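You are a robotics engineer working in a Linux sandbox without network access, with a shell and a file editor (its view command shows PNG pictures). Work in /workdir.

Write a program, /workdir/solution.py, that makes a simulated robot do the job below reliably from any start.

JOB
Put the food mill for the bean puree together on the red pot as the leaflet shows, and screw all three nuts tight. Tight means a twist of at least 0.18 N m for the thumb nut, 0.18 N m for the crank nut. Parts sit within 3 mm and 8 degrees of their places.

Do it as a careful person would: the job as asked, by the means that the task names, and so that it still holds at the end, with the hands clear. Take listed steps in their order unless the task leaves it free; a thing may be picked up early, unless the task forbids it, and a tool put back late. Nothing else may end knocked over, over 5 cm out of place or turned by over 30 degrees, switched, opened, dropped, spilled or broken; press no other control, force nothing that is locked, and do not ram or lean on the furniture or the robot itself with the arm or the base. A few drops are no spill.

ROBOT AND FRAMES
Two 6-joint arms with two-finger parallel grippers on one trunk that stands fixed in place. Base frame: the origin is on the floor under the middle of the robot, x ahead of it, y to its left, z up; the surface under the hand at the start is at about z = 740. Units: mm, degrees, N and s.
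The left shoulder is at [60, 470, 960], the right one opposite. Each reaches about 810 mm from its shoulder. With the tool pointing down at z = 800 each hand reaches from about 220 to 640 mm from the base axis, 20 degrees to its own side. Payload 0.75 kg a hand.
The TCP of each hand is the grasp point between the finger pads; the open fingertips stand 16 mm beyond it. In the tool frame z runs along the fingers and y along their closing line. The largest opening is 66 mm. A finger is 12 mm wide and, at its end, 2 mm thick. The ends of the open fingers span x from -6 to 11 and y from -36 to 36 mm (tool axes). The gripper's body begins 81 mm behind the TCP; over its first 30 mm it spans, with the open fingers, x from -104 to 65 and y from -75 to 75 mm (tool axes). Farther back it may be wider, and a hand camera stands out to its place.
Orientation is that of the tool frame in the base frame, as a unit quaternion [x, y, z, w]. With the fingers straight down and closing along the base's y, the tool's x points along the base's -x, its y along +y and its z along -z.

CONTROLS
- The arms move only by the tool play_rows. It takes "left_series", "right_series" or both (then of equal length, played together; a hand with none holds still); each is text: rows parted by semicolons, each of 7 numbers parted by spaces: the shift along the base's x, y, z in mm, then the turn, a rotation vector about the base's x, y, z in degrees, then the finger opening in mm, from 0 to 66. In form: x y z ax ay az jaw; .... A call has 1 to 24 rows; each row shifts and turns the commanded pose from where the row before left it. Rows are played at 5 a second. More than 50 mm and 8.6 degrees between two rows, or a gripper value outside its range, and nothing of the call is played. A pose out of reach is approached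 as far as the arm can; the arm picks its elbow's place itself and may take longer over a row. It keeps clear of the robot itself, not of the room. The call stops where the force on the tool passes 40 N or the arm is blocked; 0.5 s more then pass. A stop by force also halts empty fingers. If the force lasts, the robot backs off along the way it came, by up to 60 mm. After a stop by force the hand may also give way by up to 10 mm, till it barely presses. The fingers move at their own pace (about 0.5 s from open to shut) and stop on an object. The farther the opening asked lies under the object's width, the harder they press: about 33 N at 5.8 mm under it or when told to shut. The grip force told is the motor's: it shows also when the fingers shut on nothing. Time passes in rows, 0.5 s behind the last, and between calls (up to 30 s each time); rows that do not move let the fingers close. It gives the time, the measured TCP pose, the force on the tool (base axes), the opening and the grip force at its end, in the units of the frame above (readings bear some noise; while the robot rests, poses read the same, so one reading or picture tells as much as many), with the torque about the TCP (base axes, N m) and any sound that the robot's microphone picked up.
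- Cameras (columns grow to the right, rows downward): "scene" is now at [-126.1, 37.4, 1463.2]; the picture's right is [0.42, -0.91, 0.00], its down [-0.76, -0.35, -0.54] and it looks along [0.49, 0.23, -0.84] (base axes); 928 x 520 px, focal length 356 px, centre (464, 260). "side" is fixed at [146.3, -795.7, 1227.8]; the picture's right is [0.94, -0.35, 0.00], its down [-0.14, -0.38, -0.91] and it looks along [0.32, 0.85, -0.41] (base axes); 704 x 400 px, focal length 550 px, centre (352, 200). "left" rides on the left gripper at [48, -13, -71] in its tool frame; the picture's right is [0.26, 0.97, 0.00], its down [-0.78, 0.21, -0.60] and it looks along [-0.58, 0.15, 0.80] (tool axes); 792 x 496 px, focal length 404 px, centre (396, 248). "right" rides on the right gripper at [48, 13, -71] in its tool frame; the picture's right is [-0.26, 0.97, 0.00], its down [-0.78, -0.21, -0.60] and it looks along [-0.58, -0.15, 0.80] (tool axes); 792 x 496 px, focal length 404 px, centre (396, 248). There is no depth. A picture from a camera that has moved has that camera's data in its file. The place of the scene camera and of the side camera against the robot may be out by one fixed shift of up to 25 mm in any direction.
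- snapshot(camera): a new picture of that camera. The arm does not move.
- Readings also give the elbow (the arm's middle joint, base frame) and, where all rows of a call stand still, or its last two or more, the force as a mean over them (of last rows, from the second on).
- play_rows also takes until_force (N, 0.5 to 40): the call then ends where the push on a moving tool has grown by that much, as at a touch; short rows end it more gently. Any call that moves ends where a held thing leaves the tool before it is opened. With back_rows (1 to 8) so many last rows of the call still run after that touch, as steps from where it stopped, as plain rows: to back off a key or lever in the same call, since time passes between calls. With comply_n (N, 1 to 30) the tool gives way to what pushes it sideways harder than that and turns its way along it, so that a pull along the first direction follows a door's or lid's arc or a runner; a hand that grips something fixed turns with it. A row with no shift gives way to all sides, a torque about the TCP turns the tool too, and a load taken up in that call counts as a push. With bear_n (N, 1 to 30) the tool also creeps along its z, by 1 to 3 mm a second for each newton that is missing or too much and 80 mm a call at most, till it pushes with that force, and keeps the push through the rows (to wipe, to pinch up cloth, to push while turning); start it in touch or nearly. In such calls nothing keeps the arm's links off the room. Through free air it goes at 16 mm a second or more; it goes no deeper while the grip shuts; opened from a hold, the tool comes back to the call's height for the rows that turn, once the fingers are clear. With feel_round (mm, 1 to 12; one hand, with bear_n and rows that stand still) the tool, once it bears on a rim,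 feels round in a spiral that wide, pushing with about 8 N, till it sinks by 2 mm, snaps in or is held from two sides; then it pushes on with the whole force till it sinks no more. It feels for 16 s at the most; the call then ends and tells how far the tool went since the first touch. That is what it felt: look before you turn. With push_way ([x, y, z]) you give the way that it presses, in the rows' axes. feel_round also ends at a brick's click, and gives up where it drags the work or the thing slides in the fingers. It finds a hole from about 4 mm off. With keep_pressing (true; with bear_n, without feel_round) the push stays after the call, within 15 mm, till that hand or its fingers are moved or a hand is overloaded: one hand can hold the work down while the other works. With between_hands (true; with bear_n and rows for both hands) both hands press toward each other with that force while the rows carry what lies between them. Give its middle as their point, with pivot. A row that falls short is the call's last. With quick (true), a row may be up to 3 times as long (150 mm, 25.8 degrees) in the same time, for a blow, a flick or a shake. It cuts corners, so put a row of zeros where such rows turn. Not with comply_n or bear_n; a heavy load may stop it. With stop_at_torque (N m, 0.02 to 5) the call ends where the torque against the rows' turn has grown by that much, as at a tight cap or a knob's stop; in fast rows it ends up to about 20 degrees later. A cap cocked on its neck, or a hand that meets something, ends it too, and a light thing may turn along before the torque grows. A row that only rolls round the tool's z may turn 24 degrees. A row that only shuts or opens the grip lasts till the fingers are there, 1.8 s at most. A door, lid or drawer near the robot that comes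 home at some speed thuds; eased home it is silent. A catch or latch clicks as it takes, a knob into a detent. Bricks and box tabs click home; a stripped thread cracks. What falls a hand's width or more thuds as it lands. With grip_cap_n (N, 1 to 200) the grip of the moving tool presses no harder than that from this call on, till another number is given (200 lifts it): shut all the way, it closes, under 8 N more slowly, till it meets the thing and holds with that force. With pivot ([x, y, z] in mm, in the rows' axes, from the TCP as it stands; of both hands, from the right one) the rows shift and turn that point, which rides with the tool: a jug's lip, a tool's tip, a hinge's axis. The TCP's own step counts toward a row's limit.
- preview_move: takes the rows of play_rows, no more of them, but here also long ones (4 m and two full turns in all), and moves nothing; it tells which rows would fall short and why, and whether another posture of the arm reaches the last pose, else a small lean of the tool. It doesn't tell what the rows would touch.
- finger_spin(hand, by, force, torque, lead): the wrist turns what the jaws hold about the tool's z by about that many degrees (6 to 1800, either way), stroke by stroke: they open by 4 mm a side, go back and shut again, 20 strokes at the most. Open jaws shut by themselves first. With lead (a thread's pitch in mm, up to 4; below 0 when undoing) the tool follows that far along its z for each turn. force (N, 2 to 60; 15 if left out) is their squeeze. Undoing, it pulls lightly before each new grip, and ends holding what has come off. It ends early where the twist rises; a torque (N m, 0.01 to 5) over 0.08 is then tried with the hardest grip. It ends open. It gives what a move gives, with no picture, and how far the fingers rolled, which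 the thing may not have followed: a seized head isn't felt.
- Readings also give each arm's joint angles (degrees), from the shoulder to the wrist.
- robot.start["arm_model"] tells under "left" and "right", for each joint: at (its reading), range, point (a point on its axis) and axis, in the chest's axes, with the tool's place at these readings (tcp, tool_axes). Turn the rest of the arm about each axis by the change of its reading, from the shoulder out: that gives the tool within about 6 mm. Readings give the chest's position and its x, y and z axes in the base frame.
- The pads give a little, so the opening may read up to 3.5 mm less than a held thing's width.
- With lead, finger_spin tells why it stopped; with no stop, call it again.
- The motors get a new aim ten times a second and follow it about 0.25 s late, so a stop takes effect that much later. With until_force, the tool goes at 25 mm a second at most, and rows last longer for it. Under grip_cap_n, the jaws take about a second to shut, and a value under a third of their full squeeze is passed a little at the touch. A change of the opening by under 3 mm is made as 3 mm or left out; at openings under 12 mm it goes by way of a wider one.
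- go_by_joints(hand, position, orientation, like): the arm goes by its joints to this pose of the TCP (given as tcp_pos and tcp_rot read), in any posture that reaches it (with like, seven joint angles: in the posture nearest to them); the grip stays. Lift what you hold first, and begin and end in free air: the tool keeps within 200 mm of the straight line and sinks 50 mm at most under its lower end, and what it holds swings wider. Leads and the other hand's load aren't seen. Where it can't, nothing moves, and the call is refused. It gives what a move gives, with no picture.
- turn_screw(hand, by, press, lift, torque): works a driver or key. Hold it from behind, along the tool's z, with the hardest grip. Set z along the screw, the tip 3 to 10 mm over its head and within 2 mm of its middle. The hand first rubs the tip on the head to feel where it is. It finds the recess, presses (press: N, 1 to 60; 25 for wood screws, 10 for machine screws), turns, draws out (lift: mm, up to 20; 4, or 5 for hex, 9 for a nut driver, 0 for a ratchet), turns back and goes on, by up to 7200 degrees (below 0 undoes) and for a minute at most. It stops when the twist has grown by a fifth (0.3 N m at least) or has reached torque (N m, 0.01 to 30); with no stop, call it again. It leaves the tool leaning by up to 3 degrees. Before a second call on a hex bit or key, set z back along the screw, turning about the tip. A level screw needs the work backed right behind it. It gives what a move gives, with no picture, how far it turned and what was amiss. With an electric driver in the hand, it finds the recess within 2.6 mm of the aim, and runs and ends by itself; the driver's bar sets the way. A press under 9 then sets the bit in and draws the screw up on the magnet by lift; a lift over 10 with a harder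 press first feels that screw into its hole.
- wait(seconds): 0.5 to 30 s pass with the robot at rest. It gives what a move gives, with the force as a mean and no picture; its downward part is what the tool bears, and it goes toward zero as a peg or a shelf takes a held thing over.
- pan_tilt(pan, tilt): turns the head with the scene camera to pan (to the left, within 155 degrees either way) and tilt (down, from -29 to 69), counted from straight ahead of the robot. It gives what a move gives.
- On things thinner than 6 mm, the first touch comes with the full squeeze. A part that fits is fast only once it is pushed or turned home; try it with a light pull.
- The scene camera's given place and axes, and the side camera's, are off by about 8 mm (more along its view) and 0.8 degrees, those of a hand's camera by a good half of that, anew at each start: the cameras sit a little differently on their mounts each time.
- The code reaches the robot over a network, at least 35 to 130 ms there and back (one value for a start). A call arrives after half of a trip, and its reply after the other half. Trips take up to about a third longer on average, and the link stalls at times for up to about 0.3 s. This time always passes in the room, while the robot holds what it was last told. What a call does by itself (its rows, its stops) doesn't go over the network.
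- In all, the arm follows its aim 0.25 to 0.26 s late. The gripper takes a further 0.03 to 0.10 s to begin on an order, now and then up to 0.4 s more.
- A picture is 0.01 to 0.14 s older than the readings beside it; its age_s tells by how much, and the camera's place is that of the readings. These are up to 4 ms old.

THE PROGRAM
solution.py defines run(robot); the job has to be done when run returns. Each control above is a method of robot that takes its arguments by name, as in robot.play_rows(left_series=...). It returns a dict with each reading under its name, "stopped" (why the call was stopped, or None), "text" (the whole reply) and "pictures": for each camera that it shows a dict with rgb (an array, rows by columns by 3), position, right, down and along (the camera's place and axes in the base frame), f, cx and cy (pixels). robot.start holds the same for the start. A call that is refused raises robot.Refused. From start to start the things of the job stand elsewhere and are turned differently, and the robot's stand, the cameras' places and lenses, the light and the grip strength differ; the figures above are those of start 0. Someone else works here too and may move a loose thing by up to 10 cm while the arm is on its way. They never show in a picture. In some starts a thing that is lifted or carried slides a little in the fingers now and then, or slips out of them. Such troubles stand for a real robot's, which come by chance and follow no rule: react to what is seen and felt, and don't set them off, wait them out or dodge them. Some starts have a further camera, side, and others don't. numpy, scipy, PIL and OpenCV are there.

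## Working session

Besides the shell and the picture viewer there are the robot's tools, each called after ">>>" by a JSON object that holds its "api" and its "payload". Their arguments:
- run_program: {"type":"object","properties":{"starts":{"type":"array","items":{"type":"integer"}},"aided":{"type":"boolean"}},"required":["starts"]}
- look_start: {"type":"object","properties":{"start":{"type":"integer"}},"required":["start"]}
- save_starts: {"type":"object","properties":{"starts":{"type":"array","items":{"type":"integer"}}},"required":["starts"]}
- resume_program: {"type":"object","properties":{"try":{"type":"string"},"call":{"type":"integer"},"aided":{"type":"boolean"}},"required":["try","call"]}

Start 0 reads:
t: 0.0
left_tcp_pos: [334.0, 114.4, 1013.0]
left_tcp_rot: [0.002, 1.0, 0.009, -0.006]
left_wrist_force: [0.6, -0.2, -0.1]
left_ft_torque: [-0.03, -0.02, -0.04]
left_gripper_width: 66.1
left_grip_force: 0.1
left_joint angles: [52.4, 18.9, 0.0, 73.4, 0.0, 89.0, 52.2]
left_elbow: [154.1, 348.0, 1225.0]
right_tcp_pos: [312.7, -164.8, 1058.1]
right_tcp_rot: [-0.002, 1.0, -0.008, -0.006]
right_wrist_force: [0.1, -0.1, 0.2]
right_ft_torque: [-0.05, -0.03, 0.0]
right_gripper_width: 66.1
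right_grip_force: 0.1
right_joint angles: [50.4, 7.9, 0.0, 80.4, 0.0, 92.8, 50.1]
right_elbow: [123.9, -392.9, 1249.1]
chest position: [0.1, -0.2, 959.9]
chest axes: [[1.0, 0.0, 0.0], [0.0, 1.0, 0.0], [0.0, 0.0, 1.0]]
head pan, tilt: [24.8, 57.1]
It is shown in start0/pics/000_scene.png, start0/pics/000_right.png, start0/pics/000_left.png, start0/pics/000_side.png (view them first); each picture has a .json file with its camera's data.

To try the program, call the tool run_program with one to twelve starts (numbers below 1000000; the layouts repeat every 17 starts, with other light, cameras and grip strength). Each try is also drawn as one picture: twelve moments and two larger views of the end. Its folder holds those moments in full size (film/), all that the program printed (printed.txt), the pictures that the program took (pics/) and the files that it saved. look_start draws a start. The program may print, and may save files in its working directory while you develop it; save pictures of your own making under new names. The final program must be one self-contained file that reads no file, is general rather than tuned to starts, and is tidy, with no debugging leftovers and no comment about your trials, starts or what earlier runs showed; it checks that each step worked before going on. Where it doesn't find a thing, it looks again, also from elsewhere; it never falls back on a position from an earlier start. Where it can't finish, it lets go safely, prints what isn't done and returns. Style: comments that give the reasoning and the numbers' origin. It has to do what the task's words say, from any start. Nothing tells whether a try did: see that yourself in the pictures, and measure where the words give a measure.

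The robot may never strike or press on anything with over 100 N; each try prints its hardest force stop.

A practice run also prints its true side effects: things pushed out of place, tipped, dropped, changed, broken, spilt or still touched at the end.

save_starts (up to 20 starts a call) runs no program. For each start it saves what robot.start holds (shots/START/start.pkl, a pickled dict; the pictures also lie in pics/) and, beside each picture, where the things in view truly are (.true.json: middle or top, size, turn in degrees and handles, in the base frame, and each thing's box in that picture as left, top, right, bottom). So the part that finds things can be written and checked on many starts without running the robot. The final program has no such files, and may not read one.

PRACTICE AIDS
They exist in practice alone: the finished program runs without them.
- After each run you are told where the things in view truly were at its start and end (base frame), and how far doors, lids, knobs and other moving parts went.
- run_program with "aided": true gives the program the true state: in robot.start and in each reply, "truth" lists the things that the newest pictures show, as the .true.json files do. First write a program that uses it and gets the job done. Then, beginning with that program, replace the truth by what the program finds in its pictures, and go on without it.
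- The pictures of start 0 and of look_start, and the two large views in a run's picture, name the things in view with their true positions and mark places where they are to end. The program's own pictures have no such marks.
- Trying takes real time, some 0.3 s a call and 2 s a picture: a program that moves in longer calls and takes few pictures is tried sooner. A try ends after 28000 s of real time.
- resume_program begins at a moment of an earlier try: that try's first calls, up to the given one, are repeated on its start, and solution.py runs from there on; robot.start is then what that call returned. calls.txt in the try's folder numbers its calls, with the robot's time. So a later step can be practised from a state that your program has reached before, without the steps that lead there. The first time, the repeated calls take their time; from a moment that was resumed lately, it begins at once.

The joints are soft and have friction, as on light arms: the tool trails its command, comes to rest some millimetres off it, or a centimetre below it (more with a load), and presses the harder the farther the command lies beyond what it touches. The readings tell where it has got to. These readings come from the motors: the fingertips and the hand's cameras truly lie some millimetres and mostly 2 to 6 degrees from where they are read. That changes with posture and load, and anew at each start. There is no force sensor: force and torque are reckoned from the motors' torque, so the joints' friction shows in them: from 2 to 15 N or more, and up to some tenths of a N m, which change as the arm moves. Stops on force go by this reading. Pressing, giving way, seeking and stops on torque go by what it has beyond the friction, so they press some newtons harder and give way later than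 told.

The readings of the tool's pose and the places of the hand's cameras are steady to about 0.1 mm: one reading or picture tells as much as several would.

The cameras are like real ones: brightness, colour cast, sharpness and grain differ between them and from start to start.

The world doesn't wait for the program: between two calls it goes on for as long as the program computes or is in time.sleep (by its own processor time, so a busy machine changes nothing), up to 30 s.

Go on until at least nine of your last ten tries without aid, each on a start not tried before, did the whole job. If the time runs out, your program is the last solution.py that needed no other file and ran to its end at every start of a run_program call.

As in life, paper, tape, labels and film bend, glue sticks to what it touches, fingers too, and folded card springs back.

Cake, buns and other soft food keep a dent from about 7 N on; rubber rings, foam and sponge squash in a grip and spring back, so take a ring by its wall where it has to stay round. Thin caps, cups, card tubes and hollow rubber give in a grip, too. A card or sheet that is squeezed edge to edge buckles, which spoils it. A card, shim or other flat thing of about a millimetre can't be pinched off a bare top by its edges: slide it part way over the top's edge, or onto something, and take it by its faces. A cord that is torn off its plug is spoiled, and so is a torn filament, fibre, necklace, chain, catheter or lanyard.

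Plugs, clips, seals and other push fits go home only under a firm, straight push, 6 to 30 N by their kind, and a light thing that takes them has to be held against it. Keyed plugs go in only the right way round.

```bash
cd /workdir; ls -laR . | head -60; for f in start0/pics/*.json; do echo $f; cat $f; echo; done; nproc; free -g; python3 -V
```

```text
.:
total 16
drwxr-xr-x  4 agent agent 4096 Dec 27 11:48 .
drwxr-xr-x 22 root  root  4096 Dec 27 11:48 ..
drwxr-xr-x  2 agent agent 4096 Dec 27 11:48 pics
drwxr-xr-x  3 agent agent 4096 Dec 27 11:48 start0

./pics:
total 8
drwxr-xr-x 2 agent agent 4096 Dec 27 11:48 .
drwxr-xr-x 4 agent agent 4096 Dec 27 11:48 ..

./start0:
total 12
drwxr-xr-x 3 agent agent 4096 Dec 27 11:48 .
drwxr-xr-x 4 agent agent 4096 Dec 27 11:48 ..
drwxr-xr-x 2 agent agent 4096 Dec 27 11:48 pics

./start0/pics:
total 2048
drwxr-xr-x 2 agent agent   4096 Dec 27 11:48 .
drwxr-xr-x 3 agent agent   4096 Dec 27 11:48 ..
-rw-r--r-- 1 agent agent    192 Jan  1  1970 000_left.json
-rw-r--r-- 1 agent agent 466248 Jan  1  1970 000_left.png
-rw-r--r-- 1 agent agent    198 Jan  1  1970 000_right.json
-rw-r--r-- 1 agent agent 544032 Jan  1  1970 000_right.png
-rw-r--r-- 1 agent agent    195 Jan  1  1970 000_scene.json
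-rw-r--r-- 1 agent agent 657723 Jan  1  1970 000_scene.png
-rw-r--r-- 1 agent agent    196 Jan  1  1970 000_side.json
-rw-r--r-- 1 agent agent 399514 Jan  1  1970 000_side.png
start0/pics/000_left.json
{"position": [286.5, 99.8, 1083.4], "right": [-0.2523, 0.9674, 0.0204], "down": [0.7841, 0.192, 0.5902], "along": [0.567, 0.1649, -0.807], "f": 403.6, "cx": 396.0, "cy": 248.0, "age_s": 0.047}
start0/pics/000_right.json
{"position": [264.6, -151.4, 1129.2], "right": [0.2522, 0.9675, -0.0181], "down": [0.7843, -0.1934, 0.5894], "along": [0.5667, -0.163, -0.8076], "f": 403.6, "cx": 396.0, "cy": 248.0, "age_s": 0.049}
start0/pics/000_scene.json
{"position": [-126.1, 37.4, 1463.2], "right": [0.4189, -0.908, 0.0], "down": [-0.7627, -0.3518, -0.5428], "along": [0.4928, 0.2274, -0.8399], "f": 356.0, "cx": 464.0, "cy": 260.0, "age_s": 0.038}
start0/pics/000_side.json
{"position": [146.3, -795.7, 1227.8], "right": [0.9372, -0.3487, 0.0], "down": [-0.1431, -0.3846, -0.9119], "along": [0.318, 0.8547, -0.4103], "f": 549.5, "cx": 352.0, "cy": 200.0, "age_s": 0.048}
2
               total        used        free      shared  buff/cache   available
Mem:               3           0           3           0           0           3
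Swap:              0           0           0
Python 3.13.15
```

View /workdir/start0/pics/000_scene.png

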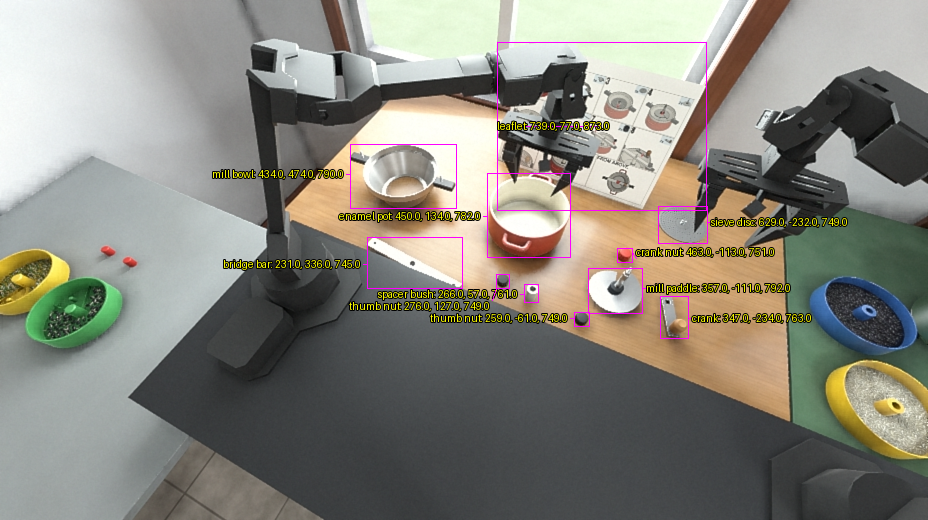

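View /workdir/start0/pics/000_right.png

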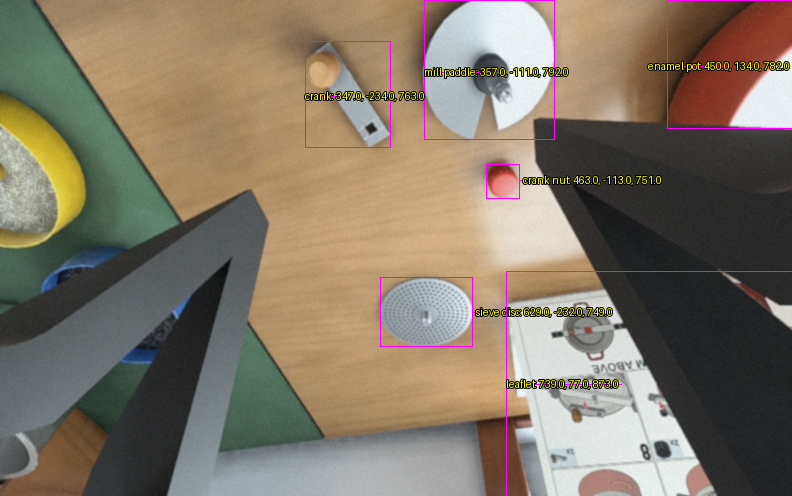

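View /workdir/start0/pics/000_left.png

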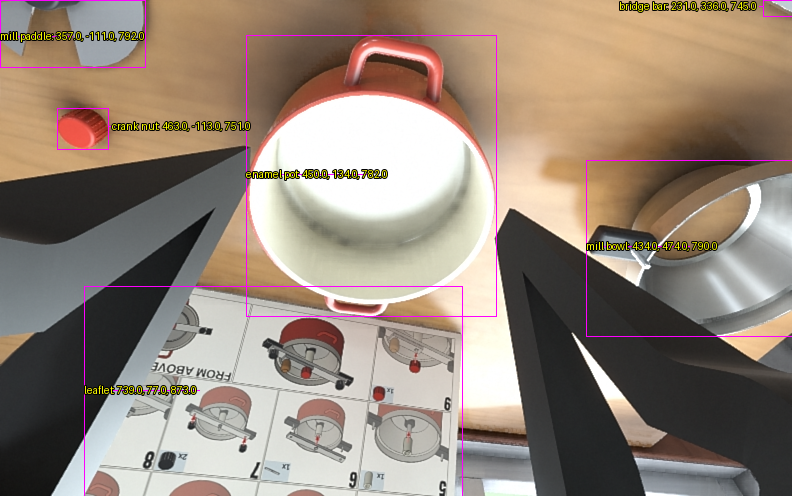

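View /workdir/start0/pics/000_side.png

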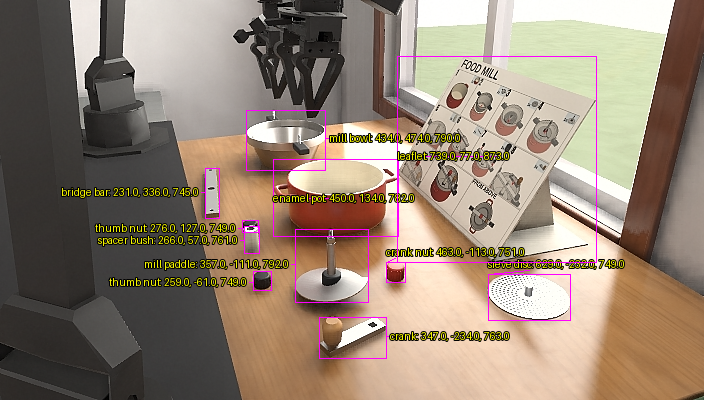

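>>> {"api": "save_starts", "payload": {"starts": [0,1,2,3,4,5,6,7,8,9,10,11,12,13,14,15,16]}}

```text
shots/0: start.pkl, pics/000_scene.true.json, pics/000_right.true.json, pics/000_left.true.json, pics/000_side.true.json
shots/1: start.pkl, pics/000_scene.true.json, pics/000_right.true.json, pics/000_left.true.json, pics/000_side.true.json
shots/2: start.pkl, pics/000_scene.true.json, pics/000_right.true.json, pics/000_left.true.json, pics/000_side.true.json
shots/3: start.pkl, pics/000_scene.true.json, pics/000_right.true.json, pics/000_left.true.json, pics/000_side.true.json
shots/4: start.pkl, pics/000_scene.true.json, pics/000_right.true.json, pics/000_left.true.json, pics/000_side.true.json
shots/5: start.pkl, pics/000_scene.true.json, pics/000_right.true.json, pics/000_left.true.json, pics/000_side.true.json
shots/6: start.pkl, pics/000_scene.true.json, pics/000_right.true.json, pics/000_left.true.json, pics/000_side.true.json
shots/7: start.pkl, pics/000_scene.true.json, pics/000_right.true.json, pics/000_left.true.json, pics/000_side.true.json
shots/8: start.pkl, pics/000_scene.true.json, pics/000_right.true.json, pics/000_left.true.json, pics/000_side.true.json
shots/9: start.pkl, pics/000_scene.true.json, pics/000_right.true.json, pics/000_left.true.json, pics/000_side.true.json
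shots/10: start.pkl, pics/000_scene.true.json, pics/000_right.true.json, pics/000_left.true.json, pics/000_side.true.json
shots/11: start.pkl, pics/000_scene.true.json, pics/000_right.true.json, pics/000_left.true.json, pics/000_side.true.json
shots/12: start.pkl, pics/000_scene.true.json, pics/000_right.true.json, pics/000_left.true.json, pics/000_side.true.json
shots/13: start.pkl, pics/000_scene.true.json, pics/000_right.true.json, pics/000_left.true.json, pics/000_side.true.json
shots/14: start.pkl, pics/000_scene.true.json, pics/000_right.true.json, pics/000_left.true.json, pics/000_side.true.json
shots/15: start.pkl, pics/000_scene.true.json, pics/000_right.true.json, pics/000_left.true.json, pics/000_side.true.json
shots/16: start.pkl, pics/000_scene.true.json, pics/000_right.true.json, pics/000_left.true.json, pics/000_side.true.json
```

```bash
cd /workdir; ls -R shots | head -40; cat shots/0/pics/*scene.true.json
```

```text
shots:
0
1
10
11
12
13
14
15
16
2
3
4
5
6
7
8
9

shots/0:
pics
start.pkl

shots/0/pics:
000_left.json
000_left.png
000_left.true.json
000_right.json
000_right.png
000_right.true.json
000_scene.json
000_scene.png
000_scene.true.json
000_side.json
000_side.png
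000_side.true.json

shots/1:
pics
start.pkl
{"time_s": 0.0, "things": [{"name": "enamel pot", "centre": [450.0, 134.0, 782.0], "size": [190.0, 253.0, 85.0], "yaw": -87.0, "tilt": 0, "foot_top_z": [740.0, 825.0], "box": [487, 173, 570, 257]}, {"name": "mill bowl", "centre": [434.0, 474.0, 790.0], "size": [296.0, 192.0, 100.0], "yaw": -88.0, "tilt": 0, "foot_top_z": [740.0, 840.0], "box": [350, 144, 456, 208]}, {"name": "sieve disc", "centre": [629.0, -232.0, 749.0], "size": [119.0, 119.0, 19.0], "yaw": 69.0, "tilt": 0, "foot_top_z": [740.0, 759.0], "box": [658, 206, 707, 243]}, {"name": "mill paddle", "centre": [357.0, -111.0, 792.0], "size": [112.0, 112.0, 104.0], "yaw": 3.0, "tilt": 0, "foot_top_z": [740.0, 844.0], "box": [588, 268, 642, 313]}, {"name": "spacer bush", "centre": [266.0, 57.0, 761.0], "size": [24.0, 23.0, 41.0], "yaw": -135.0, "tilt": 0, "foot_top_z": [740.0, 781.0], "box": [524, 284, 538, 302]}, {"name": "bridge bar", "centre": [231.0, 336.0, 745.0], "size": [254.0, 26.0, 10.0], "yaw": -96.0, "tilt": 0, "foot_top_z": [740.0, 750.0], "box": [367, 237, 462, 288]}, {"name": "crank", "centre": [347.0, -234.0, 763.0], "size": [94.0, 27.0, 46.0], "yaw": -164.0, "tilt": 0, "foot_top_z": [740.0, 786.0], "box": [660, 296, 688, 338]}, {"name": "thumb nut", "centre": [276.0, 127.0, 749.0], "size": [26.0, 26.0, 19.0], "yaw": -32.0, "tilt": 0, "foot_top_z": [740.0, 759.0], "box": [496, 274, 509, 288]}, {"name": "thumb nut", "centre": [259.0, -61.0, 749.0], "size": [26.0, 26.0, 19.0], "yaw": 122.0, "tilt": 0, "foot_top_z": [740.0, 759.0], "box": [574, 312, 589, 326]}, {"name": "crank nut", "centre": [463.0, -113.0, 751.0], "size": [28.0, 28.0, 22.0], "yaw": -59.0, "tilt": 0, "foot_top_z": [740.0, 762.0], "box": [617, 248, 632, 262]}, {"name": "leaflet", "centre": [739.0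, 77.0, 873.0], "size": [420.0, 193.0, 265.0], "yaw": -92.0, "tilt": 0, "foot_top_z": [740.0, 1005.0], "box": [497, 42, 706, 210]}]}
```

```bash
cd /workdir; cat > /tmp/a.py <<'E'
import json,glob,pickle
import numpy as np
for s in range(17):
    T={}
    for f in glob.glob(f'shots/{s}/pics/*.true.json'):
        for t in json.load(open(f))['things']:
            T[(t['name'],tuple(t['centre']))]=t
    print('start',s)
    for k in sorted(T): print('   ',k,T[k]['size'],T[k]['yaw'],T[k]['foot_top_z'],{a:b for a,b in T[k].items() if a not in('name','centre','size','yaw','foot_top_z','box','tilt')})
d=pickle.load(open('shots/0/start.pkl','rb'))
for k,v in d.items():
    if k!='pictures': print(k,v)
E
python3 /tmp/a.py
```

```text
start 0
    ('bridge bar', (231.0, 336.0, 745.0)) [254.0, 26.0, 10.0] -96.0 [740.0, 750.0] {}
    ('crank', (347.0, -234.0, 763.0)) [94.0, 27.0, 46.0] -164.0 [740.0, 786.0] {}
    ('crank nut', (463.0, -113.0, 751.0)) [28.0, 28.0, 22.0] -59.0 [740.0, 762.0] {}
    ('enamel pot', (450.0, 134.0, 782.0)) [190.0, 253.0, 85.0] -87.0 [740.0, 825.0] {}
    ('leaflet', (739.0, 77.0, 873.0)) [420.0, 193.0, 265.0] -92.0 [740.0, 1005.0] {}
    ('mill bowl', (434.0, 474.0, 790.0)) [296.0, 192.0, 100.0] -88.0 [740.0, 840.0] {}
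    ('mill paddle', (357.0, -111.0, 792.0)) [112.0, 112.0, 104.0] 3.0 [740.0, 844.0] {}
    ('sieve disc', (629.0, -232.0, 749.0)) [119.0, 119.0, 19.0] 69.0 [740.0, 759.0] {}
    ('spacer bush', (266.0, 57.0, 761.0)) [24.0, 23.0, 41.0] -135.0 [740.0, 781.0] {}
    ('thumb nut', (259.0, -61.0, 749.0)) [26.0, 26.0, 19.0] 122.0 [740.0, 759.0] {}
    ('thumb nut', (276.0, 127.0, 749.0)) [26.0, 26.0, 19.0] -32.0 [740.0, 759.0] {}
start 1
    ('bridge bar', (298.0, 515.0, 745.0)) [254.0, 26.0, 10.0] 57.0 [740.0, 750.0] {}
    ('crank', (242.0, 109.0, 763.0)) [94.0, 27.0, 46.0] 97.0 [740.0, 786.0] {}
    ('crank nut', (524.0, -145.0, 751.0)) [28.0, 28.0, 22.0] -169.0 [740.0, 762.0] {}
    ('enamel pot', (386.0, 275.0, 782.0)) [190.0, 253.0, 85.0] -92.0 [740.0, 825.0] {}
    ('leaflet', (693.0, 178.0, 873.0)) [420.0, 193.0, 265.0] -80.0 [740.0, 1005.0] {}
    ('mill bowl', (500.0, 660.0, 790.0)) [296.0, 192.0, 100.0] -94.0 [740.0, 840.0] {}
    ('mill paddle', (380.0, 93.0, 792.0)) [112.0, 112.0, 104.0] -81.0 [740.0, 844.0] {}
    ('sieve disc', (647.0, -141.0, 749.0)) [119.0, 119.0, 19.0] -116.0 [740.0, 759.0] {}
    ('spacer bush', (418.0, -7.0, 761.0)) [24.0, 23.0, 41.0] 57.0 [740.0, 781.0] {}
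    ('thumb nut', (256.0, 3.0, 749.0)) [26.0, 26.0, 19.0] 168.0 [740.0, 759.0] {}
    ('thumb nut', (404.0, -86.0, 749.0)) [26.0, 26.0, 19.0] -4.0 [740.0, 759.0] {}
start 2
    ('bridge bar', (392.0, 315.0, 745.0)) [254.0, 26.0, 10.0] -93.0 [740.0, 750.0] {}
    ('crank', (298.0, 151.0, 763.0)) [94.0, 27.0, 46.0] 171.0 [740.0, 786.0] {}
    ('crank nut', (368.0, -134.0, 751.0)) [28.0, 28.0, 22.0] 102.0 [740.0, 762.0] {}
    ('enamel pot', (491.0, 64.0, 782.0)) [190.0, 253.0, 85.0] -89.0 [740.0, 825.0] {}
    ('mill bowl', (542.0, 361.0, 790.0)) [296.0, 192.0, 100.0] -92.0 [740.0, 840.0] {}
    ('mill paddle', (556.0, -179.0, 792.0)) [112.0, 112.0, 104.0] -172.0 [740.0, 844.0] {}
    ('sieve disc', (427.0, -387.0, 749.0)) [119.0, 119.0, 19.0] 148.0 [740.0, 759.0] {}
    ('spacer bush', (435.0, -149.0, 761.0)) [24.0, 23.0, 41.0] 113.0 [740.0, 781.0] {}
    ('thumb nut', (286.0, -106.0, 749.0)) [26.0, 26.0, 19.0] -38.0 [740.0, 759.0] {}
    ('thumb nut', (312.0, -47.0, 749.0)) [26.0, 26.0, 19.0] 158.0 [740.0, 759.0] {}
start 3
    ('bridge bar', (333.0, 455.0, 745.0)) [254.0, 26.0, 10.0] 89.0 [740.0, 750.0] {}
    ('crank', (312.0, 162.0, 763.0)) [94.0, 27.0, 46.0] -108.0 [740.0, 786.0] {}
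    ('crank nut', (449.0, -60.0, 751.0)) [28.0, 28.0, 22.0] 164.0 [740.0, 762.0] {}
    ('enamel pot', (519.0, 189.0, 782.0)) [190.0, 253.0, 85.0] -84.0 [740.0, 825.0] {}
    ('mill bowl', (535.0, 492.0, 790.0)) [296.0, 192.0, 100.0] 85.0 [740.0, 840.0] {}
    ('mill paddle', (561.0, -39.0, 792.0)) [112.0, 112.0, 104.0] -124.0 [740.0, 844.0] {}
    ('sieve disc', (594.0, -218.0, 749.0)) [119.0, 119.0, 19.0] 172.0 [740.0, 759.0] {}
    ('spacer bush', (351.0, -222.0, 761.0)) [24.0, 23.0, 41.0] 14.0 [740.0, 781.0] {}
    ('thumb nut', (368.0, -73.0, 749.0)) [26.0, 26.0, 19.0] 4.0 [740.0, 759.0] {}
    ('thumb nut', (425.0, -224.0, 749.0)) [26.0, 26.0, 19.0] -80.0 [740.0, 759.0] {}
start 4
    ('bridge bar', (390.0, 415.0, 745.0)) [254.0, 26.0, 10.0] -54.0 [740.0, 750.0] {}
    ('crank', (383.0, 137.0, 763.0)) [94.0, 27.0, 46.0] -81.0 [740.0, 786.0] {}
    ('crank nut', (500.0, -116.0, 751.0)) [28.0, 28.0, 22.0] -126.0 [740.0, 762.0] {}
    ('enamel pot', (555.0, 130.0, 782.0)) [190.0, 253.0, 85.0] -87.0 [740.0, 825.0] {}
    ('mill bowl', (601.0, 411.0, 790.0)) [296.0, 192.0, 100.0] 92.0 [740.0, 840.0] {}
    ('mill paddle', (624.0, -76.0, 792.0)) [112.0, 112.0, 104.0] -44.0 [740.0, 844.0] {}
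    ('sieve disc', (649.0, -291.0, 749.0)) [119.0, 119.0, 19.0] -25.0 [740.0, 759.0] {}
    ('spacer bush', (323.0, -215.0, 761.0)) [24.0, 23.0, 41.0] 157.0 [740.0, 781.0] {}
    ('thumb nut', (346.0, -282.0, 749.0)) [26.0, 26.0, 19.0] -120.0 [740.0, 759.0] {}
    ('thumb nut', (525.0, -267.0, 749.0)) [26.0, 26.0, 19.0] 120.0 [740.0, 759.0] {}
start 5
    ('bridge bar', (371.0, 286.0, 745.0)) [254.0, 26.0, 10.0] -96.0 [740.0, 750.0] {}
    ('crank', (267.0, 50.0, 763.0)) [94.0, 27.0, 46.0] 119.0 [740.0, 786.0] {}
    ('crank nut', (440.0, -172.0, 751.0)) [28.0, 28.0, 22.0] -50.0 [740.0, 762.0] {}
    ('enamel pot', (516.0, 2.0, 782.0)) [190.0, 253.0, 85.0] -108.0 [740.0, 825.0] {}
    ('mill bowl', (652.0, 342.0, 790.0)) [296.0, 192.0, 100.0] -9.0 [740.0, 840.0] {}
    ('mill paddle', (329.0, -381.0, 792.0)) [112.0, 112.0, 104.0] -99.0 [740.0, 844.0] {}
    ('sieve disc', (584.0, -314.0, 749.0)) [119.0, 119.0, 19.0] -107.0 [740.0, 759.0] {}
    ('spacer bush', (313.0, -159.0, 761.0)) [24.0, 23.0, 41.0] 113.0 [740.0, 781.0] {}
    ('thumb nut', (319.0, -237.0, 749.0)) [26.0, 26.0, 19.0] -37.0 [740.0, 759.0] {}
    ('thumb nut', (426.0, -349.0, 749.0)) [26.0, 26.0, 19.0] 111.0 [740.0, 759.0] {}
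start 6
    ('bridge bar', (345.0, 366.0, 745.0)) [254.0, 26.0, 10.0] 89.0 [740.0, 750.0] {}
    ('crank', (291.0, 138.0, 763.0)) [94.0, 27.0, 46.0] 69.0 [740.0, 786.0] {}
    ('crank nut', (346.0, -110.0, 751.0)) [28.0, 28.0, 22.0] -59.0 [740.0, 762.0] {}
    ('enamel pot', (540.0, 115.0, 782.0)) [190.0, 253.0, 85.0] 0.0 [740.0, 825.0] {}
    ('mill bowl', (562.0, 456.0, 790.0)) [296.0, 192.0, 100.0] 173.0 [740.0, 840.0] {}
    ('mill paddle', (558.0, -105.0, 792.0)) [112.0, 112.0, 104.0] -60.0 [740.0, 844.0] {}
    ('sieve disc', (568.0, -338.0, 749.0)) [119.0, 119.0, 19.0] -131.0 [740.0, 759.0] {}
    ('spacer bush', (352.0, -413.0, 761.0)) [24.0, 23.0, 41.0] 47.0 [740.0, 781.0] {}
    ('thumb nut', (314.0, -166.0, 749.0)) [26.0, 26.0, 19.0] -137.0 [740.0, 759.0] {}
    ('thumb nut', (417.0, -372.0, 749.0)) [26.0, 26.0, 19.0] -119.0 [740.0, 759.0] {}
start 7
    ('bean pan', (510.0, -648.0, 761.0)) [164.0, 164.0, 42.0] -90.0 [740.0, 782.0] {}
    ('bridge bar', (268.0, 360.0, 745.0)) [254.0, 26.0, 10.0] 113.0 [740.0, 750.0] {}
    ('crank', (294.0, -100.0, 763.0)) [94.0, 27.0, 46.0] 57.0 [740.0, 786.0] {}
    ('crank nut', (579.0, -211.0, 751.0)) [28.0, 28.0, 22.0] 136.0 [740.0, 762.0] {}
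    ('enamel pot', (422.0, 83.0, 782.0)) [190.0, 253.0, 85.0] -88.0 [740.0, 825.0] {}
    ('leaflet', (730.0, 54.0, 873.0)) [420.0, 193.0, 265.0] -90.0 [740.0, 1005.0] {}
    ('mill bowl', (463.0, 405.0, 790.0)) [296.0, 192.0, 100.0] -99.0 [740.0, 840.0] {}
    ('mill paddle', (560.0, -98.0, 792.0)) [112.0, 112.0, 104.0] -87.0 [740.0, 844.0] {}
    ('rice pan', (312.0, -664.0, 761.0)) [164.0, 164.0, 42.0] -90.0 [740.0, 782.0] {}
    ('sieve disc', (289.0, -367.0, 749.0)) [119.0, 119.0, 19.0] -91.0 [740.0, 759.0] {}
    ('spacer bush', (539.0, -268.0, 761.0)) [24.0, 23.0, 41.0] 104.0 [740.0, 781.0] {}
    ('thumb nut', (250.0, 72.0, 749.0)) [26.0, 26.0, 19.0] -1.0 [740.0, 759.0] {}
    ('thumb nut', (450.0, -231.0, 749.0)) [26.0, 26.0, 19.0] -2.0 [740.0, 759.0] {}
start 8
    ('bridge bar', (422.0, 334.0, 745.0)) [254.0, 26.0, 10.0] -94.0 [740.0, 750.0] {}
    ('crank', (439.0, 22.0, 763.0)) [94.0, 27.0, 46.0] 113.0 [740.0, 786.0] {}
    ('crank nut', (449.0, -265.0, 751.0)) [28.0, 28.0, 22.0] 0.0 [740.0, 762.0] {}
    ('enamel pot', (591.0, 230.0, 782.0)) [190.0, 253.0, 85.0] -87.0 [740.0, 825.0] {}
    ('mill bowl', (631.0, 531.0, 790.0)) [296.0, 192.0, 100.0] -101.0 [740.0, 840.0] {}
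    ('mill paddle', (609.0, -14.0, 792.0)) [112.0, 112.0, 104.0] 176.0 [740.0, 844.0] {}
    ('sieve disc', (661.0, -221.0, 749.0)) [119.0, 119.0, 19.0] -79.0 [740.0, 759.0] {}
    ('spacer bush', (426.0, -59.0, 761.0)) [24.0, 23.0, 41.0] 126.0 [740.0, 781.0] {}
    ('thumb nut', (372.0, -26.0, 749.0)) [26.0, 26.0, 19.0] 32.0 [740.0, 759.0] {}
    ('thumb nut', (506.0, -10.0, 749.0)) [26.0, 26.0, 19.0] -155.0 [740.0, 759.0] {}
start 9
    ('bridge bar', (271.0, 548.0, 745.0)) [254.0, 26.0, 10.0] 100.0 [740.0, 750.0] {}
    ('crank', (395.0, 58.0, 763.0)) [94.0, 27.0, 46.0] 146.0 [740.0, 786.0] {}
    ('crank nut', (279.0, -60.0, 751.0)) [28.0, 28.0, 22.0] -77.0 [740.0, 762.0] {}
    ('enamel pot', (457.0, 260.0, 782.0)) [190.0, 253.0, 85.0] -81.0 [740.0, 825.0] {}
    ('leaflet', (732.0, 331.0, 873.0)) [420.0, 193.0, 265.0] -87.0 [740.0, 1005.0] {}
    ('mill bowl', (479.0, 578.0, 790.0)) [296.0, 192.0, 100.0] -96.0 [740.0, 840.0] {}
    ('mill paddle', (263.0, -229.0, 792.0)) [112.0, 112.0, 104.0] -138.0 [740.0, 844.0] {}
    ('sieve disc', (463.0, -131.0, 749.0)) [119.0, 119.0, 19.0] -153.0 [740.0, 759.0] {}
    ('spacer bush', (597.0, -37.0, 761.0)) [24.0, 23.0, 41.0] 63.0 [740.0, 781.0] {}
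    ('thumb nut', (278.0, 72.0, 749.0)) [26.0, 26.0, 19.0] -92.0 [740.0, 759.0] {}
    ('thumb nut', (289.0, 8.0, 749.0)) [26.0, 26.0, 19.0] 93.0 [740.0, 759.0] {}
start 10
    ('bridge bar', (327.0, 400.0, 745.0)) [254.0, 26.0, 10.0] 81.0 [740.0, 750.0] {}
    ('crank', (353.0, -163.0, 763.0)) [94.0, 27.0, 46.0] -138.0 [740.0, 786.0] {}
    ('crank nut', (404.0, -25.0, 751.0)) [28.0, 28.0, 22.0] -151.0 [740.0, 762.0] {}
    ('enamel pot', (474.0, 146.0, 782.0)) [190.0, 253.0, 85.0] -88.0 [740.0, 825.0] {}
    ('mill bowl', (527.0, 467.0, 790.0)) [296.0, 192.0, 100.0] 77.0 [740.0, 840.0] {}
    ('mill paddle', (589.0, -96.0, 792.0)) [112.0, 112.0, 104.0] 115.0 [740.0, 844.0] {}
    ('sieve disc', (505.0, -246.0, 749.0)) [119.0, 119.0, 19.0] 89.0 [740.0, 759.0] {}
    ('spacer bush', (283.0, 29.0, 761.0)) [24.0, 23.0, 41.0] 75.0 [740.0, 781.0] {}
    ('thumb nut', (402.0, -334.0, 749.0)) [26.0, 26.0, 19.0] -9.0 [740.0, 759.0] {}
    ('thumb nut', (432.0, -79.0, 749.0)) [26.0, 26.0, 19.0] -121.0 [740.0, 759.0] {}
start 11
    ('bridge bar', (332.0, 397.0, 745.0)) [254.0, 26.0, 10.0] 84.0 [740.0, 750.0] {}
    ('crank', (368.0, -85.0, 763.0)) [94.0, 27.0, 46.0] 100.0 [740.0, 786.0] {}
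    ('crank nut', (537.0, -142.0, 751.0)) [28.0, 28.0, 22.0] -121.0 [740.0, 762.0] {}
    ('enamel pot', (551.0, 195.0, 782.0)) [190.0, 253.0, 85.0] -86.0 [740.0, 825.0] {}
    ('mill bowl', (561.0, 525.0, 790.0)) [296.0, 192.0, 100.0] 66.0 [740.0, 840.0] {}
    ('mill paddle', (495.0, -16.0, 792.0)) [112.0, 112.0, 104.0] -24.0 [740.0, 844.0] {}
    ('sieve disc', (508.0, -265.0, 749.0)) [119.0, 119.0, 19.0] -77.0 [740.0, 759.0] {}
    ('spacer bush', (326.0, 217.0, 761.0)) [24.0, 23.0, 41.0] 105.0 [740.0, 781.0] {}
    ('thumb nut', (358.0, -204.0, 749.0)) [26.0, 26.0, 19.0] 92.0 [740.0, 759.0] {}
    ('thumb nut', (387.0, 41.0, 749.0)) [26.0, 26.0, 19.0] -108.0 [740.0, 759.0] {}
start 12
    ('bridge bar', (313.0, 445.0, 745.0)) [254.0, 26.0, 10.0] -91.0 [740.0, 750.0] {}
    ('crank', (276.0, 249.0, 763.0)) [94.0, 27.0, 46.0] 132.0 [740.0, 786.0] {}
    ('crank nut', (642.0, -34.0, 751.0)) [28.0, 28.0, 22.0] 100.0 [740.0, 762.0] {}
    ('enamel pot', (532.0, 190.0, 782.0)) [190.0, 253.0, 85.0] -88.0 [740.0, 825.0] {}
    ('mill bowl', (513.0, 520.0, 790.0)) [296.0, 192.0, 100.0] -86.0 [740.0, 840.0] {}
    ('mill paddle', (448.0, 6.0, 792.0)) [112.0, 112.0, 104.0] 85.0 [740.0, 844.0] {}
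    ('sieve disc', (468.0, -153.0, 749.0)) [119.0, 119.0, 19.0] 38.0 [740.0, 759.0] {}
    ('spacer bush', (332.0, -174.0, 761.0)) [24.0, 23.0, 41.0] -100.0 [740.0, 781.0] {}
    ('thumb nut', (333.0, -6.0, 749.0)) [26.0, 26.0, 19.0] 74.0 [740.0, 759.0] {}
    ('thumb nut', (358.0, 112.0, 749.0)) [26.0, 26.0, 19.0] 158.0 [740.0, 759.0] {}
start 13
    ('bridge bar', (340.0, 543.0, 745.0)) [254.0, 26.0, 10.0] -99.0 [740.0, 750.0] {}
    ('crank', (336.0, 101.0, 763.0)) [94.0, 27.0, 46.0] 168.0 [740.0, 786.0] {}
    ('crank nut', (442.0, -157.0, 751.0)) [28.0, 28.0, 22.0] 138.0 [740.0, 762.0] {}
    ('enamel pot', (538.0, 220.0, 782.0)) [190.0, 253.0, 85.0] -88.0 [740.0, 825.0] {}
    ('mill bowl', (569.0, 507.0, 790.0)) [296.0, 192.0, 100.0] 92.0 [740.0, 840.0] {}
    ('mill paddle', (571.0, 17.0, 792.0)) [112.0, 112.0, 104.0] 47.0 [740.0, 844.0] {}
    ('sieve disc', (578.0, -158.0, 749.0)) [119.0, 119.0, 19.0] -115.0 [740.0, 759.0] {}
    ('spacer bush', (327.0, -48.0, 761.0)) [24.0, 23.0, 41.0] 63.0 [740.0, 781.0] {}
    ('thumb nut', (343.0, -212.0, 749.0)) [26.0, 26.0, 19.0] -142.0 [740.0, 759.0] {}
    ('thumb nut', (353.0, 168.0, 749.0)) [26.0, 26.0, 19.0] 105.0 [740.0, 759.0] {}
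start 14
    ('bridge bar', (316.0, 405.0, 745.0)) [254.0, 26.0, 10.0] -91.0 [740.0, 750.0] {}
    ('crank', (320.0, 96.0, 763.0)) [94.0, 27.0, 46.0] 10.0 [740.0, 786.0] {}
    ('crank nut', (379.0, -24.0, 751.0)) [28.0, 28.0, 22.0] -124.0 [740.0, 762.0] {}
    ('enamel pot', (517.0, 263.0, 782.0)) [190.0, 253.0, 85.0] -84.0 [740.0, 825.0] {}
    ('mill bowl', (480.0, 583.0, 790.0)) [296.0, 192.0, 100.0] 94.0 [740.0, 840.0] {}
    ('mill paddle', (588.0, 33.0, 792.0)) [112.0, 112.0, 104.0] -122.0 [740.0, 844.0] {}
    ('sieve disc', (310.0, -152.0, 749.0)) [119.0, 119.0, 19.0] 47.0 [740.0, 759.0] {}
    ('spacer bush', (340.0, 36.0, 761.0)) [24.0, 23.0, 41.0] -169.0 [740.0, 781.0] {}
    ('thumb nut', (429.0, 67.0, 749.0)) [26.0, 26.0, 19.0] -176.0 [740.0, 759.0] {}
    ('thumb nut', (538.0, -137.0, 749.0)) [26.0, 26.0, 19.0] 4.0 [740.0, 759.0] {}
start 15
    ('bridge bar', (311.0, 361.0, 745.0)) [254.0, 26.0, 10.0] -89.0 [740.0, 750.0] {}
    ('crank', (330.0, 65.0, 763.0)) [94.0, 27.0, 46.0] -43.0 [740.0, 786.0] {}
    ('crank nut', (400.0, -185.0, 751.0)) [28.0, 28.0, 22.0] -2.0 [740.0, 762.0] {}
    ('enamel pot', (525.0, 84.0, 782.0)) [190.0, 253.0, 85.0] -83.0 [740.0, 825.0] {}
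    ('mill bowl', (505.0, 410.0, 790.0)) [296.0, 192.0, 100.0] -96.0 [740.0, 840.0] {}
    ('mill paddle', (525.0, -123.0, 792.0)) [112.0, 112.0, 104.0] -28.0 [740.0, 844.0] {}
    ('sieve disc', (575.0, -320.0, 749.0)) [119.0, 119.0, 19.0] -166.0 [740.0, 759.0] {}
    ('spacer bush', (370.0, -115.0, 761.0)) [24.0, 23.0, 41.0] 26.0 [740.0, 781.0] {}
    ('thumb nut', (322.0, -378.0, 749.0)) [26.0, 26.0, 19.0] 74.0 [740.0, 759.0] {}
    ('thumb nut', (376.0, -278.0, 749.0)) [26.0, 26.0, 19.0] -47.0 [740.0, 759.0] {}
start 16
    ('bridge bar', (438.0, 405.0, 745.0)) [254.0, 26.0, 10.0] -169.0 [740.0, 750.0] {}
    ('crank', (400.0, -58.0, 763.0)) [94.0, 27.0, 46.0] 79.0 [740.0, 786.0] {}
    ('crank nut', (314.0, -84.0, 751.0)) [28.0, 28.0, 22.0] -155.0 [740.0, 762.0] {}
    ('enamel pot', (430.0, 199.0, 782.0)) [190.0, 253.0, 85.0] 88.0 [740.0, 825.0] {}
    ('mill bowl', (578.0, 581.0, 790.0)) [296.0, 192.0, 100.0] -7.0 [740.0, 840.0] {}
    ('mill paddle', (433.0, -212.0, 792.0)) [112.0, 112.0, 104.0] 74.0 [740.0, 844.0] {}
    ('sieve disc', (672.0, -244.0, 749.0)) [119.0, 119.0, 19.0] 166.0 [740.0, 759.0] {}
    ('spacer bush', (396.0, 69.0, 761.0)) [24.0, 23.0, 41.0] -153.0 [740.0, 781.0] {}
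    ('thumb nut', (269.0, -24.0, 749.0)) [26.0, 26.0, 19.0] 105.0 [740.0, 759.0] {}
    ('thumb nut', (344.0, 52.0, 749.0)) [26.0, 26.0, 19.0] 39.0 [740.0, 759.0] {}
stopped None
text t: 0.0
left_tcp_pos: [334.0, 114.4, 1013.0]
left_tcp_rot: [0.002, 1.0, 0.009, -0.006]
left_wrist_force: [0.6, -0.2, -0.1]
left_ft_torque: [-0.03, -0.02, -0.04]
left_gripper_width: 66.1
left_grip_force: 0.1
left_joint angles: [52.4, 18.9, 0.0, 73.4, 0.0, 89.0, 52.2]
left_elbow: [154.1, 348.0, 1225.0]
right_tcp_pos: [312.7, -164.8, 1058.1]
right_tcp_rot: [-0.002, 1.0, -0.008, -0.006]
right_wrist_force: [0.1, -0.1, 0.2]
right_ft_torque: [-0.05, -0.03, 0.0]
right_gripper_width: 66.1
right_grip_force: 0.1
right_joint angles: [50.4, 7.9, 0.0, 80.4, 0.0, 92.8, 50.1]
right_elbow: [123.9, -392.9, 1249.1]
chest position: [0.1, -0.2, 959.9]
chest axes: [[1.0, 0.0, 0.0], [0.0, 1.0, 0.0], [0.0, 0.0, 1.0]]
head pan, tilt: [24.8, 57.1]
t 0.0
left_tcp_pos [334.0, 114.4, 1013.0]
left_tcp_rot [0.002, 1.0, 0.009, -0.006]
left_wrist_force [0.6, -0.2, -0.1]
left_ft_torque [-0.03, -0.02, -0.04]
left_gripper_width 66.1
left_grip_force 0.1
left_joint angles [52.4, 18.9, 0.0, 73.4, 0.0, 89.0, 52.2]
left_elbow [154.1, 348.0, 1225.0]
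right_tcp_pos [312.7, -164.8, 1058.1]
right_tcp_rot [-0.002, 1.0, -0.008, -0.006]
right_wrist_force [0.1, -0.1, 0.2]
right_ft_torque [-0.05, -0.03, 0.0]
right_gripper_width 66.1
right_grip_force 0.1
right_joint angles [50.4, 7.9, 0.0, 80.4, 0.0, 92.8, 50.1]
right_elbow [123.9, -392.9, 1249.1]
chest position [0.1, -0.2, 959.9]
chest axes [[1.0, 0.0, 0.0], [0.0, 1.0, 0.0], [0.0, 0.0, 1.0]]
head pan, tilt [24.8, 57.1]
arm_model {'left': {'at': [52.4, 18.89, 0.0, 73.37, -0.03, 89.01, 52.16], 'range': [[-175.0, 175.0], [-104.0, 70.0], [0.0, 0.0], [2.0, 178.0], [-175.0, 175.0], [-105.0, 126.0], [-175.0, 175.0]], 'point': [[60.0, 470.0, -48.0], [60.0, 470.0, 0.0], [60.0, 470.0, 0.0], [153.6, 348.4, 264.6], [275.6, 190.1, 256.7], [336.6, 110.9, 252.7], [335.2, 112.8, 148.0]], 'axis': [[0.0, 0.0, -1.0], [0.7923, 0.6102, 0.0], [0.0, 0.0, 0.0], [0.7923, 0.6102, 0.0], [-0.6097, 0.7916, 0.0394], [0.7923, 0.6102, 0.0005], [0.0132, -0.0179, 0.9998]], 'slides': [False, False, False, False, False, False, False], 'tcp': [334.0, 114.5, 53.0], 'tool_axes': [[-0.9999, 0.0032, 0.0125], [0.0034, 0.9998, 0.0179], [-0.0124, 0.0179, -0.9998]]}, 'right': {'at': [50.37, 7.88, 0.0, 80.43, 0.05, 92.83, 50.08], 'range': [[-175.0, 175.0], [-104.0, 70.0], [0.0, 0.0], [2.0, 178.0], [-175.0, 175.0], [-105.0, 126.0], [-175.0, 175.0]], 'point': [[60.0, -470.0, -48.1], [60.0, -470.0, 0.0], [60.0, -470.0, 0.0], [123.9, -392.9, 289.0], [251.4, -238.9, 294.9], [315.1, -161.9, 297.8], [313.7, -163.5, 193.1]], 'axis': [[0.0, 0.0, 1.0], [-0.7702, 0.6379, 0.0], [0.0, 0.0, 0.0], [-0.7702, 0.6379, 0.0], [0.6376, 0.7698, 0.0294], [-0.7702, 0.6378, 0.0008], [-0.0134, -0.0149, -0.9998]], 'slides': [False, False, False, False, False, False, False], 'tcp': [312.5, -164.9, 98.1], 'tool_axes': [[-0.9999, -0.0042, 0.0126], [-0.0044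, 0.9999, -0.0149], [-0.0126, -0.0149, -0.9998]]}}
```

```bash
cd /workdir; cat > /tmp/b.py <<'E'
from PIL import Image
import sys
for nm,rng in (('a',range(0,6)),('b',range(6,12)),('c',range(12,17))):
    W=Image.new('RGB',(928*2,520*3))
    for i,s in enumerate(rng):
        W.paste(Image.open(f'shots/{s}/pics/000_scene.png'),((i%2)*928,(i//2)*520))
    W.save(f'/tmp/sc_{nm}.png')
E
python3 /tmp/b.py
```

```text
(no output)
```

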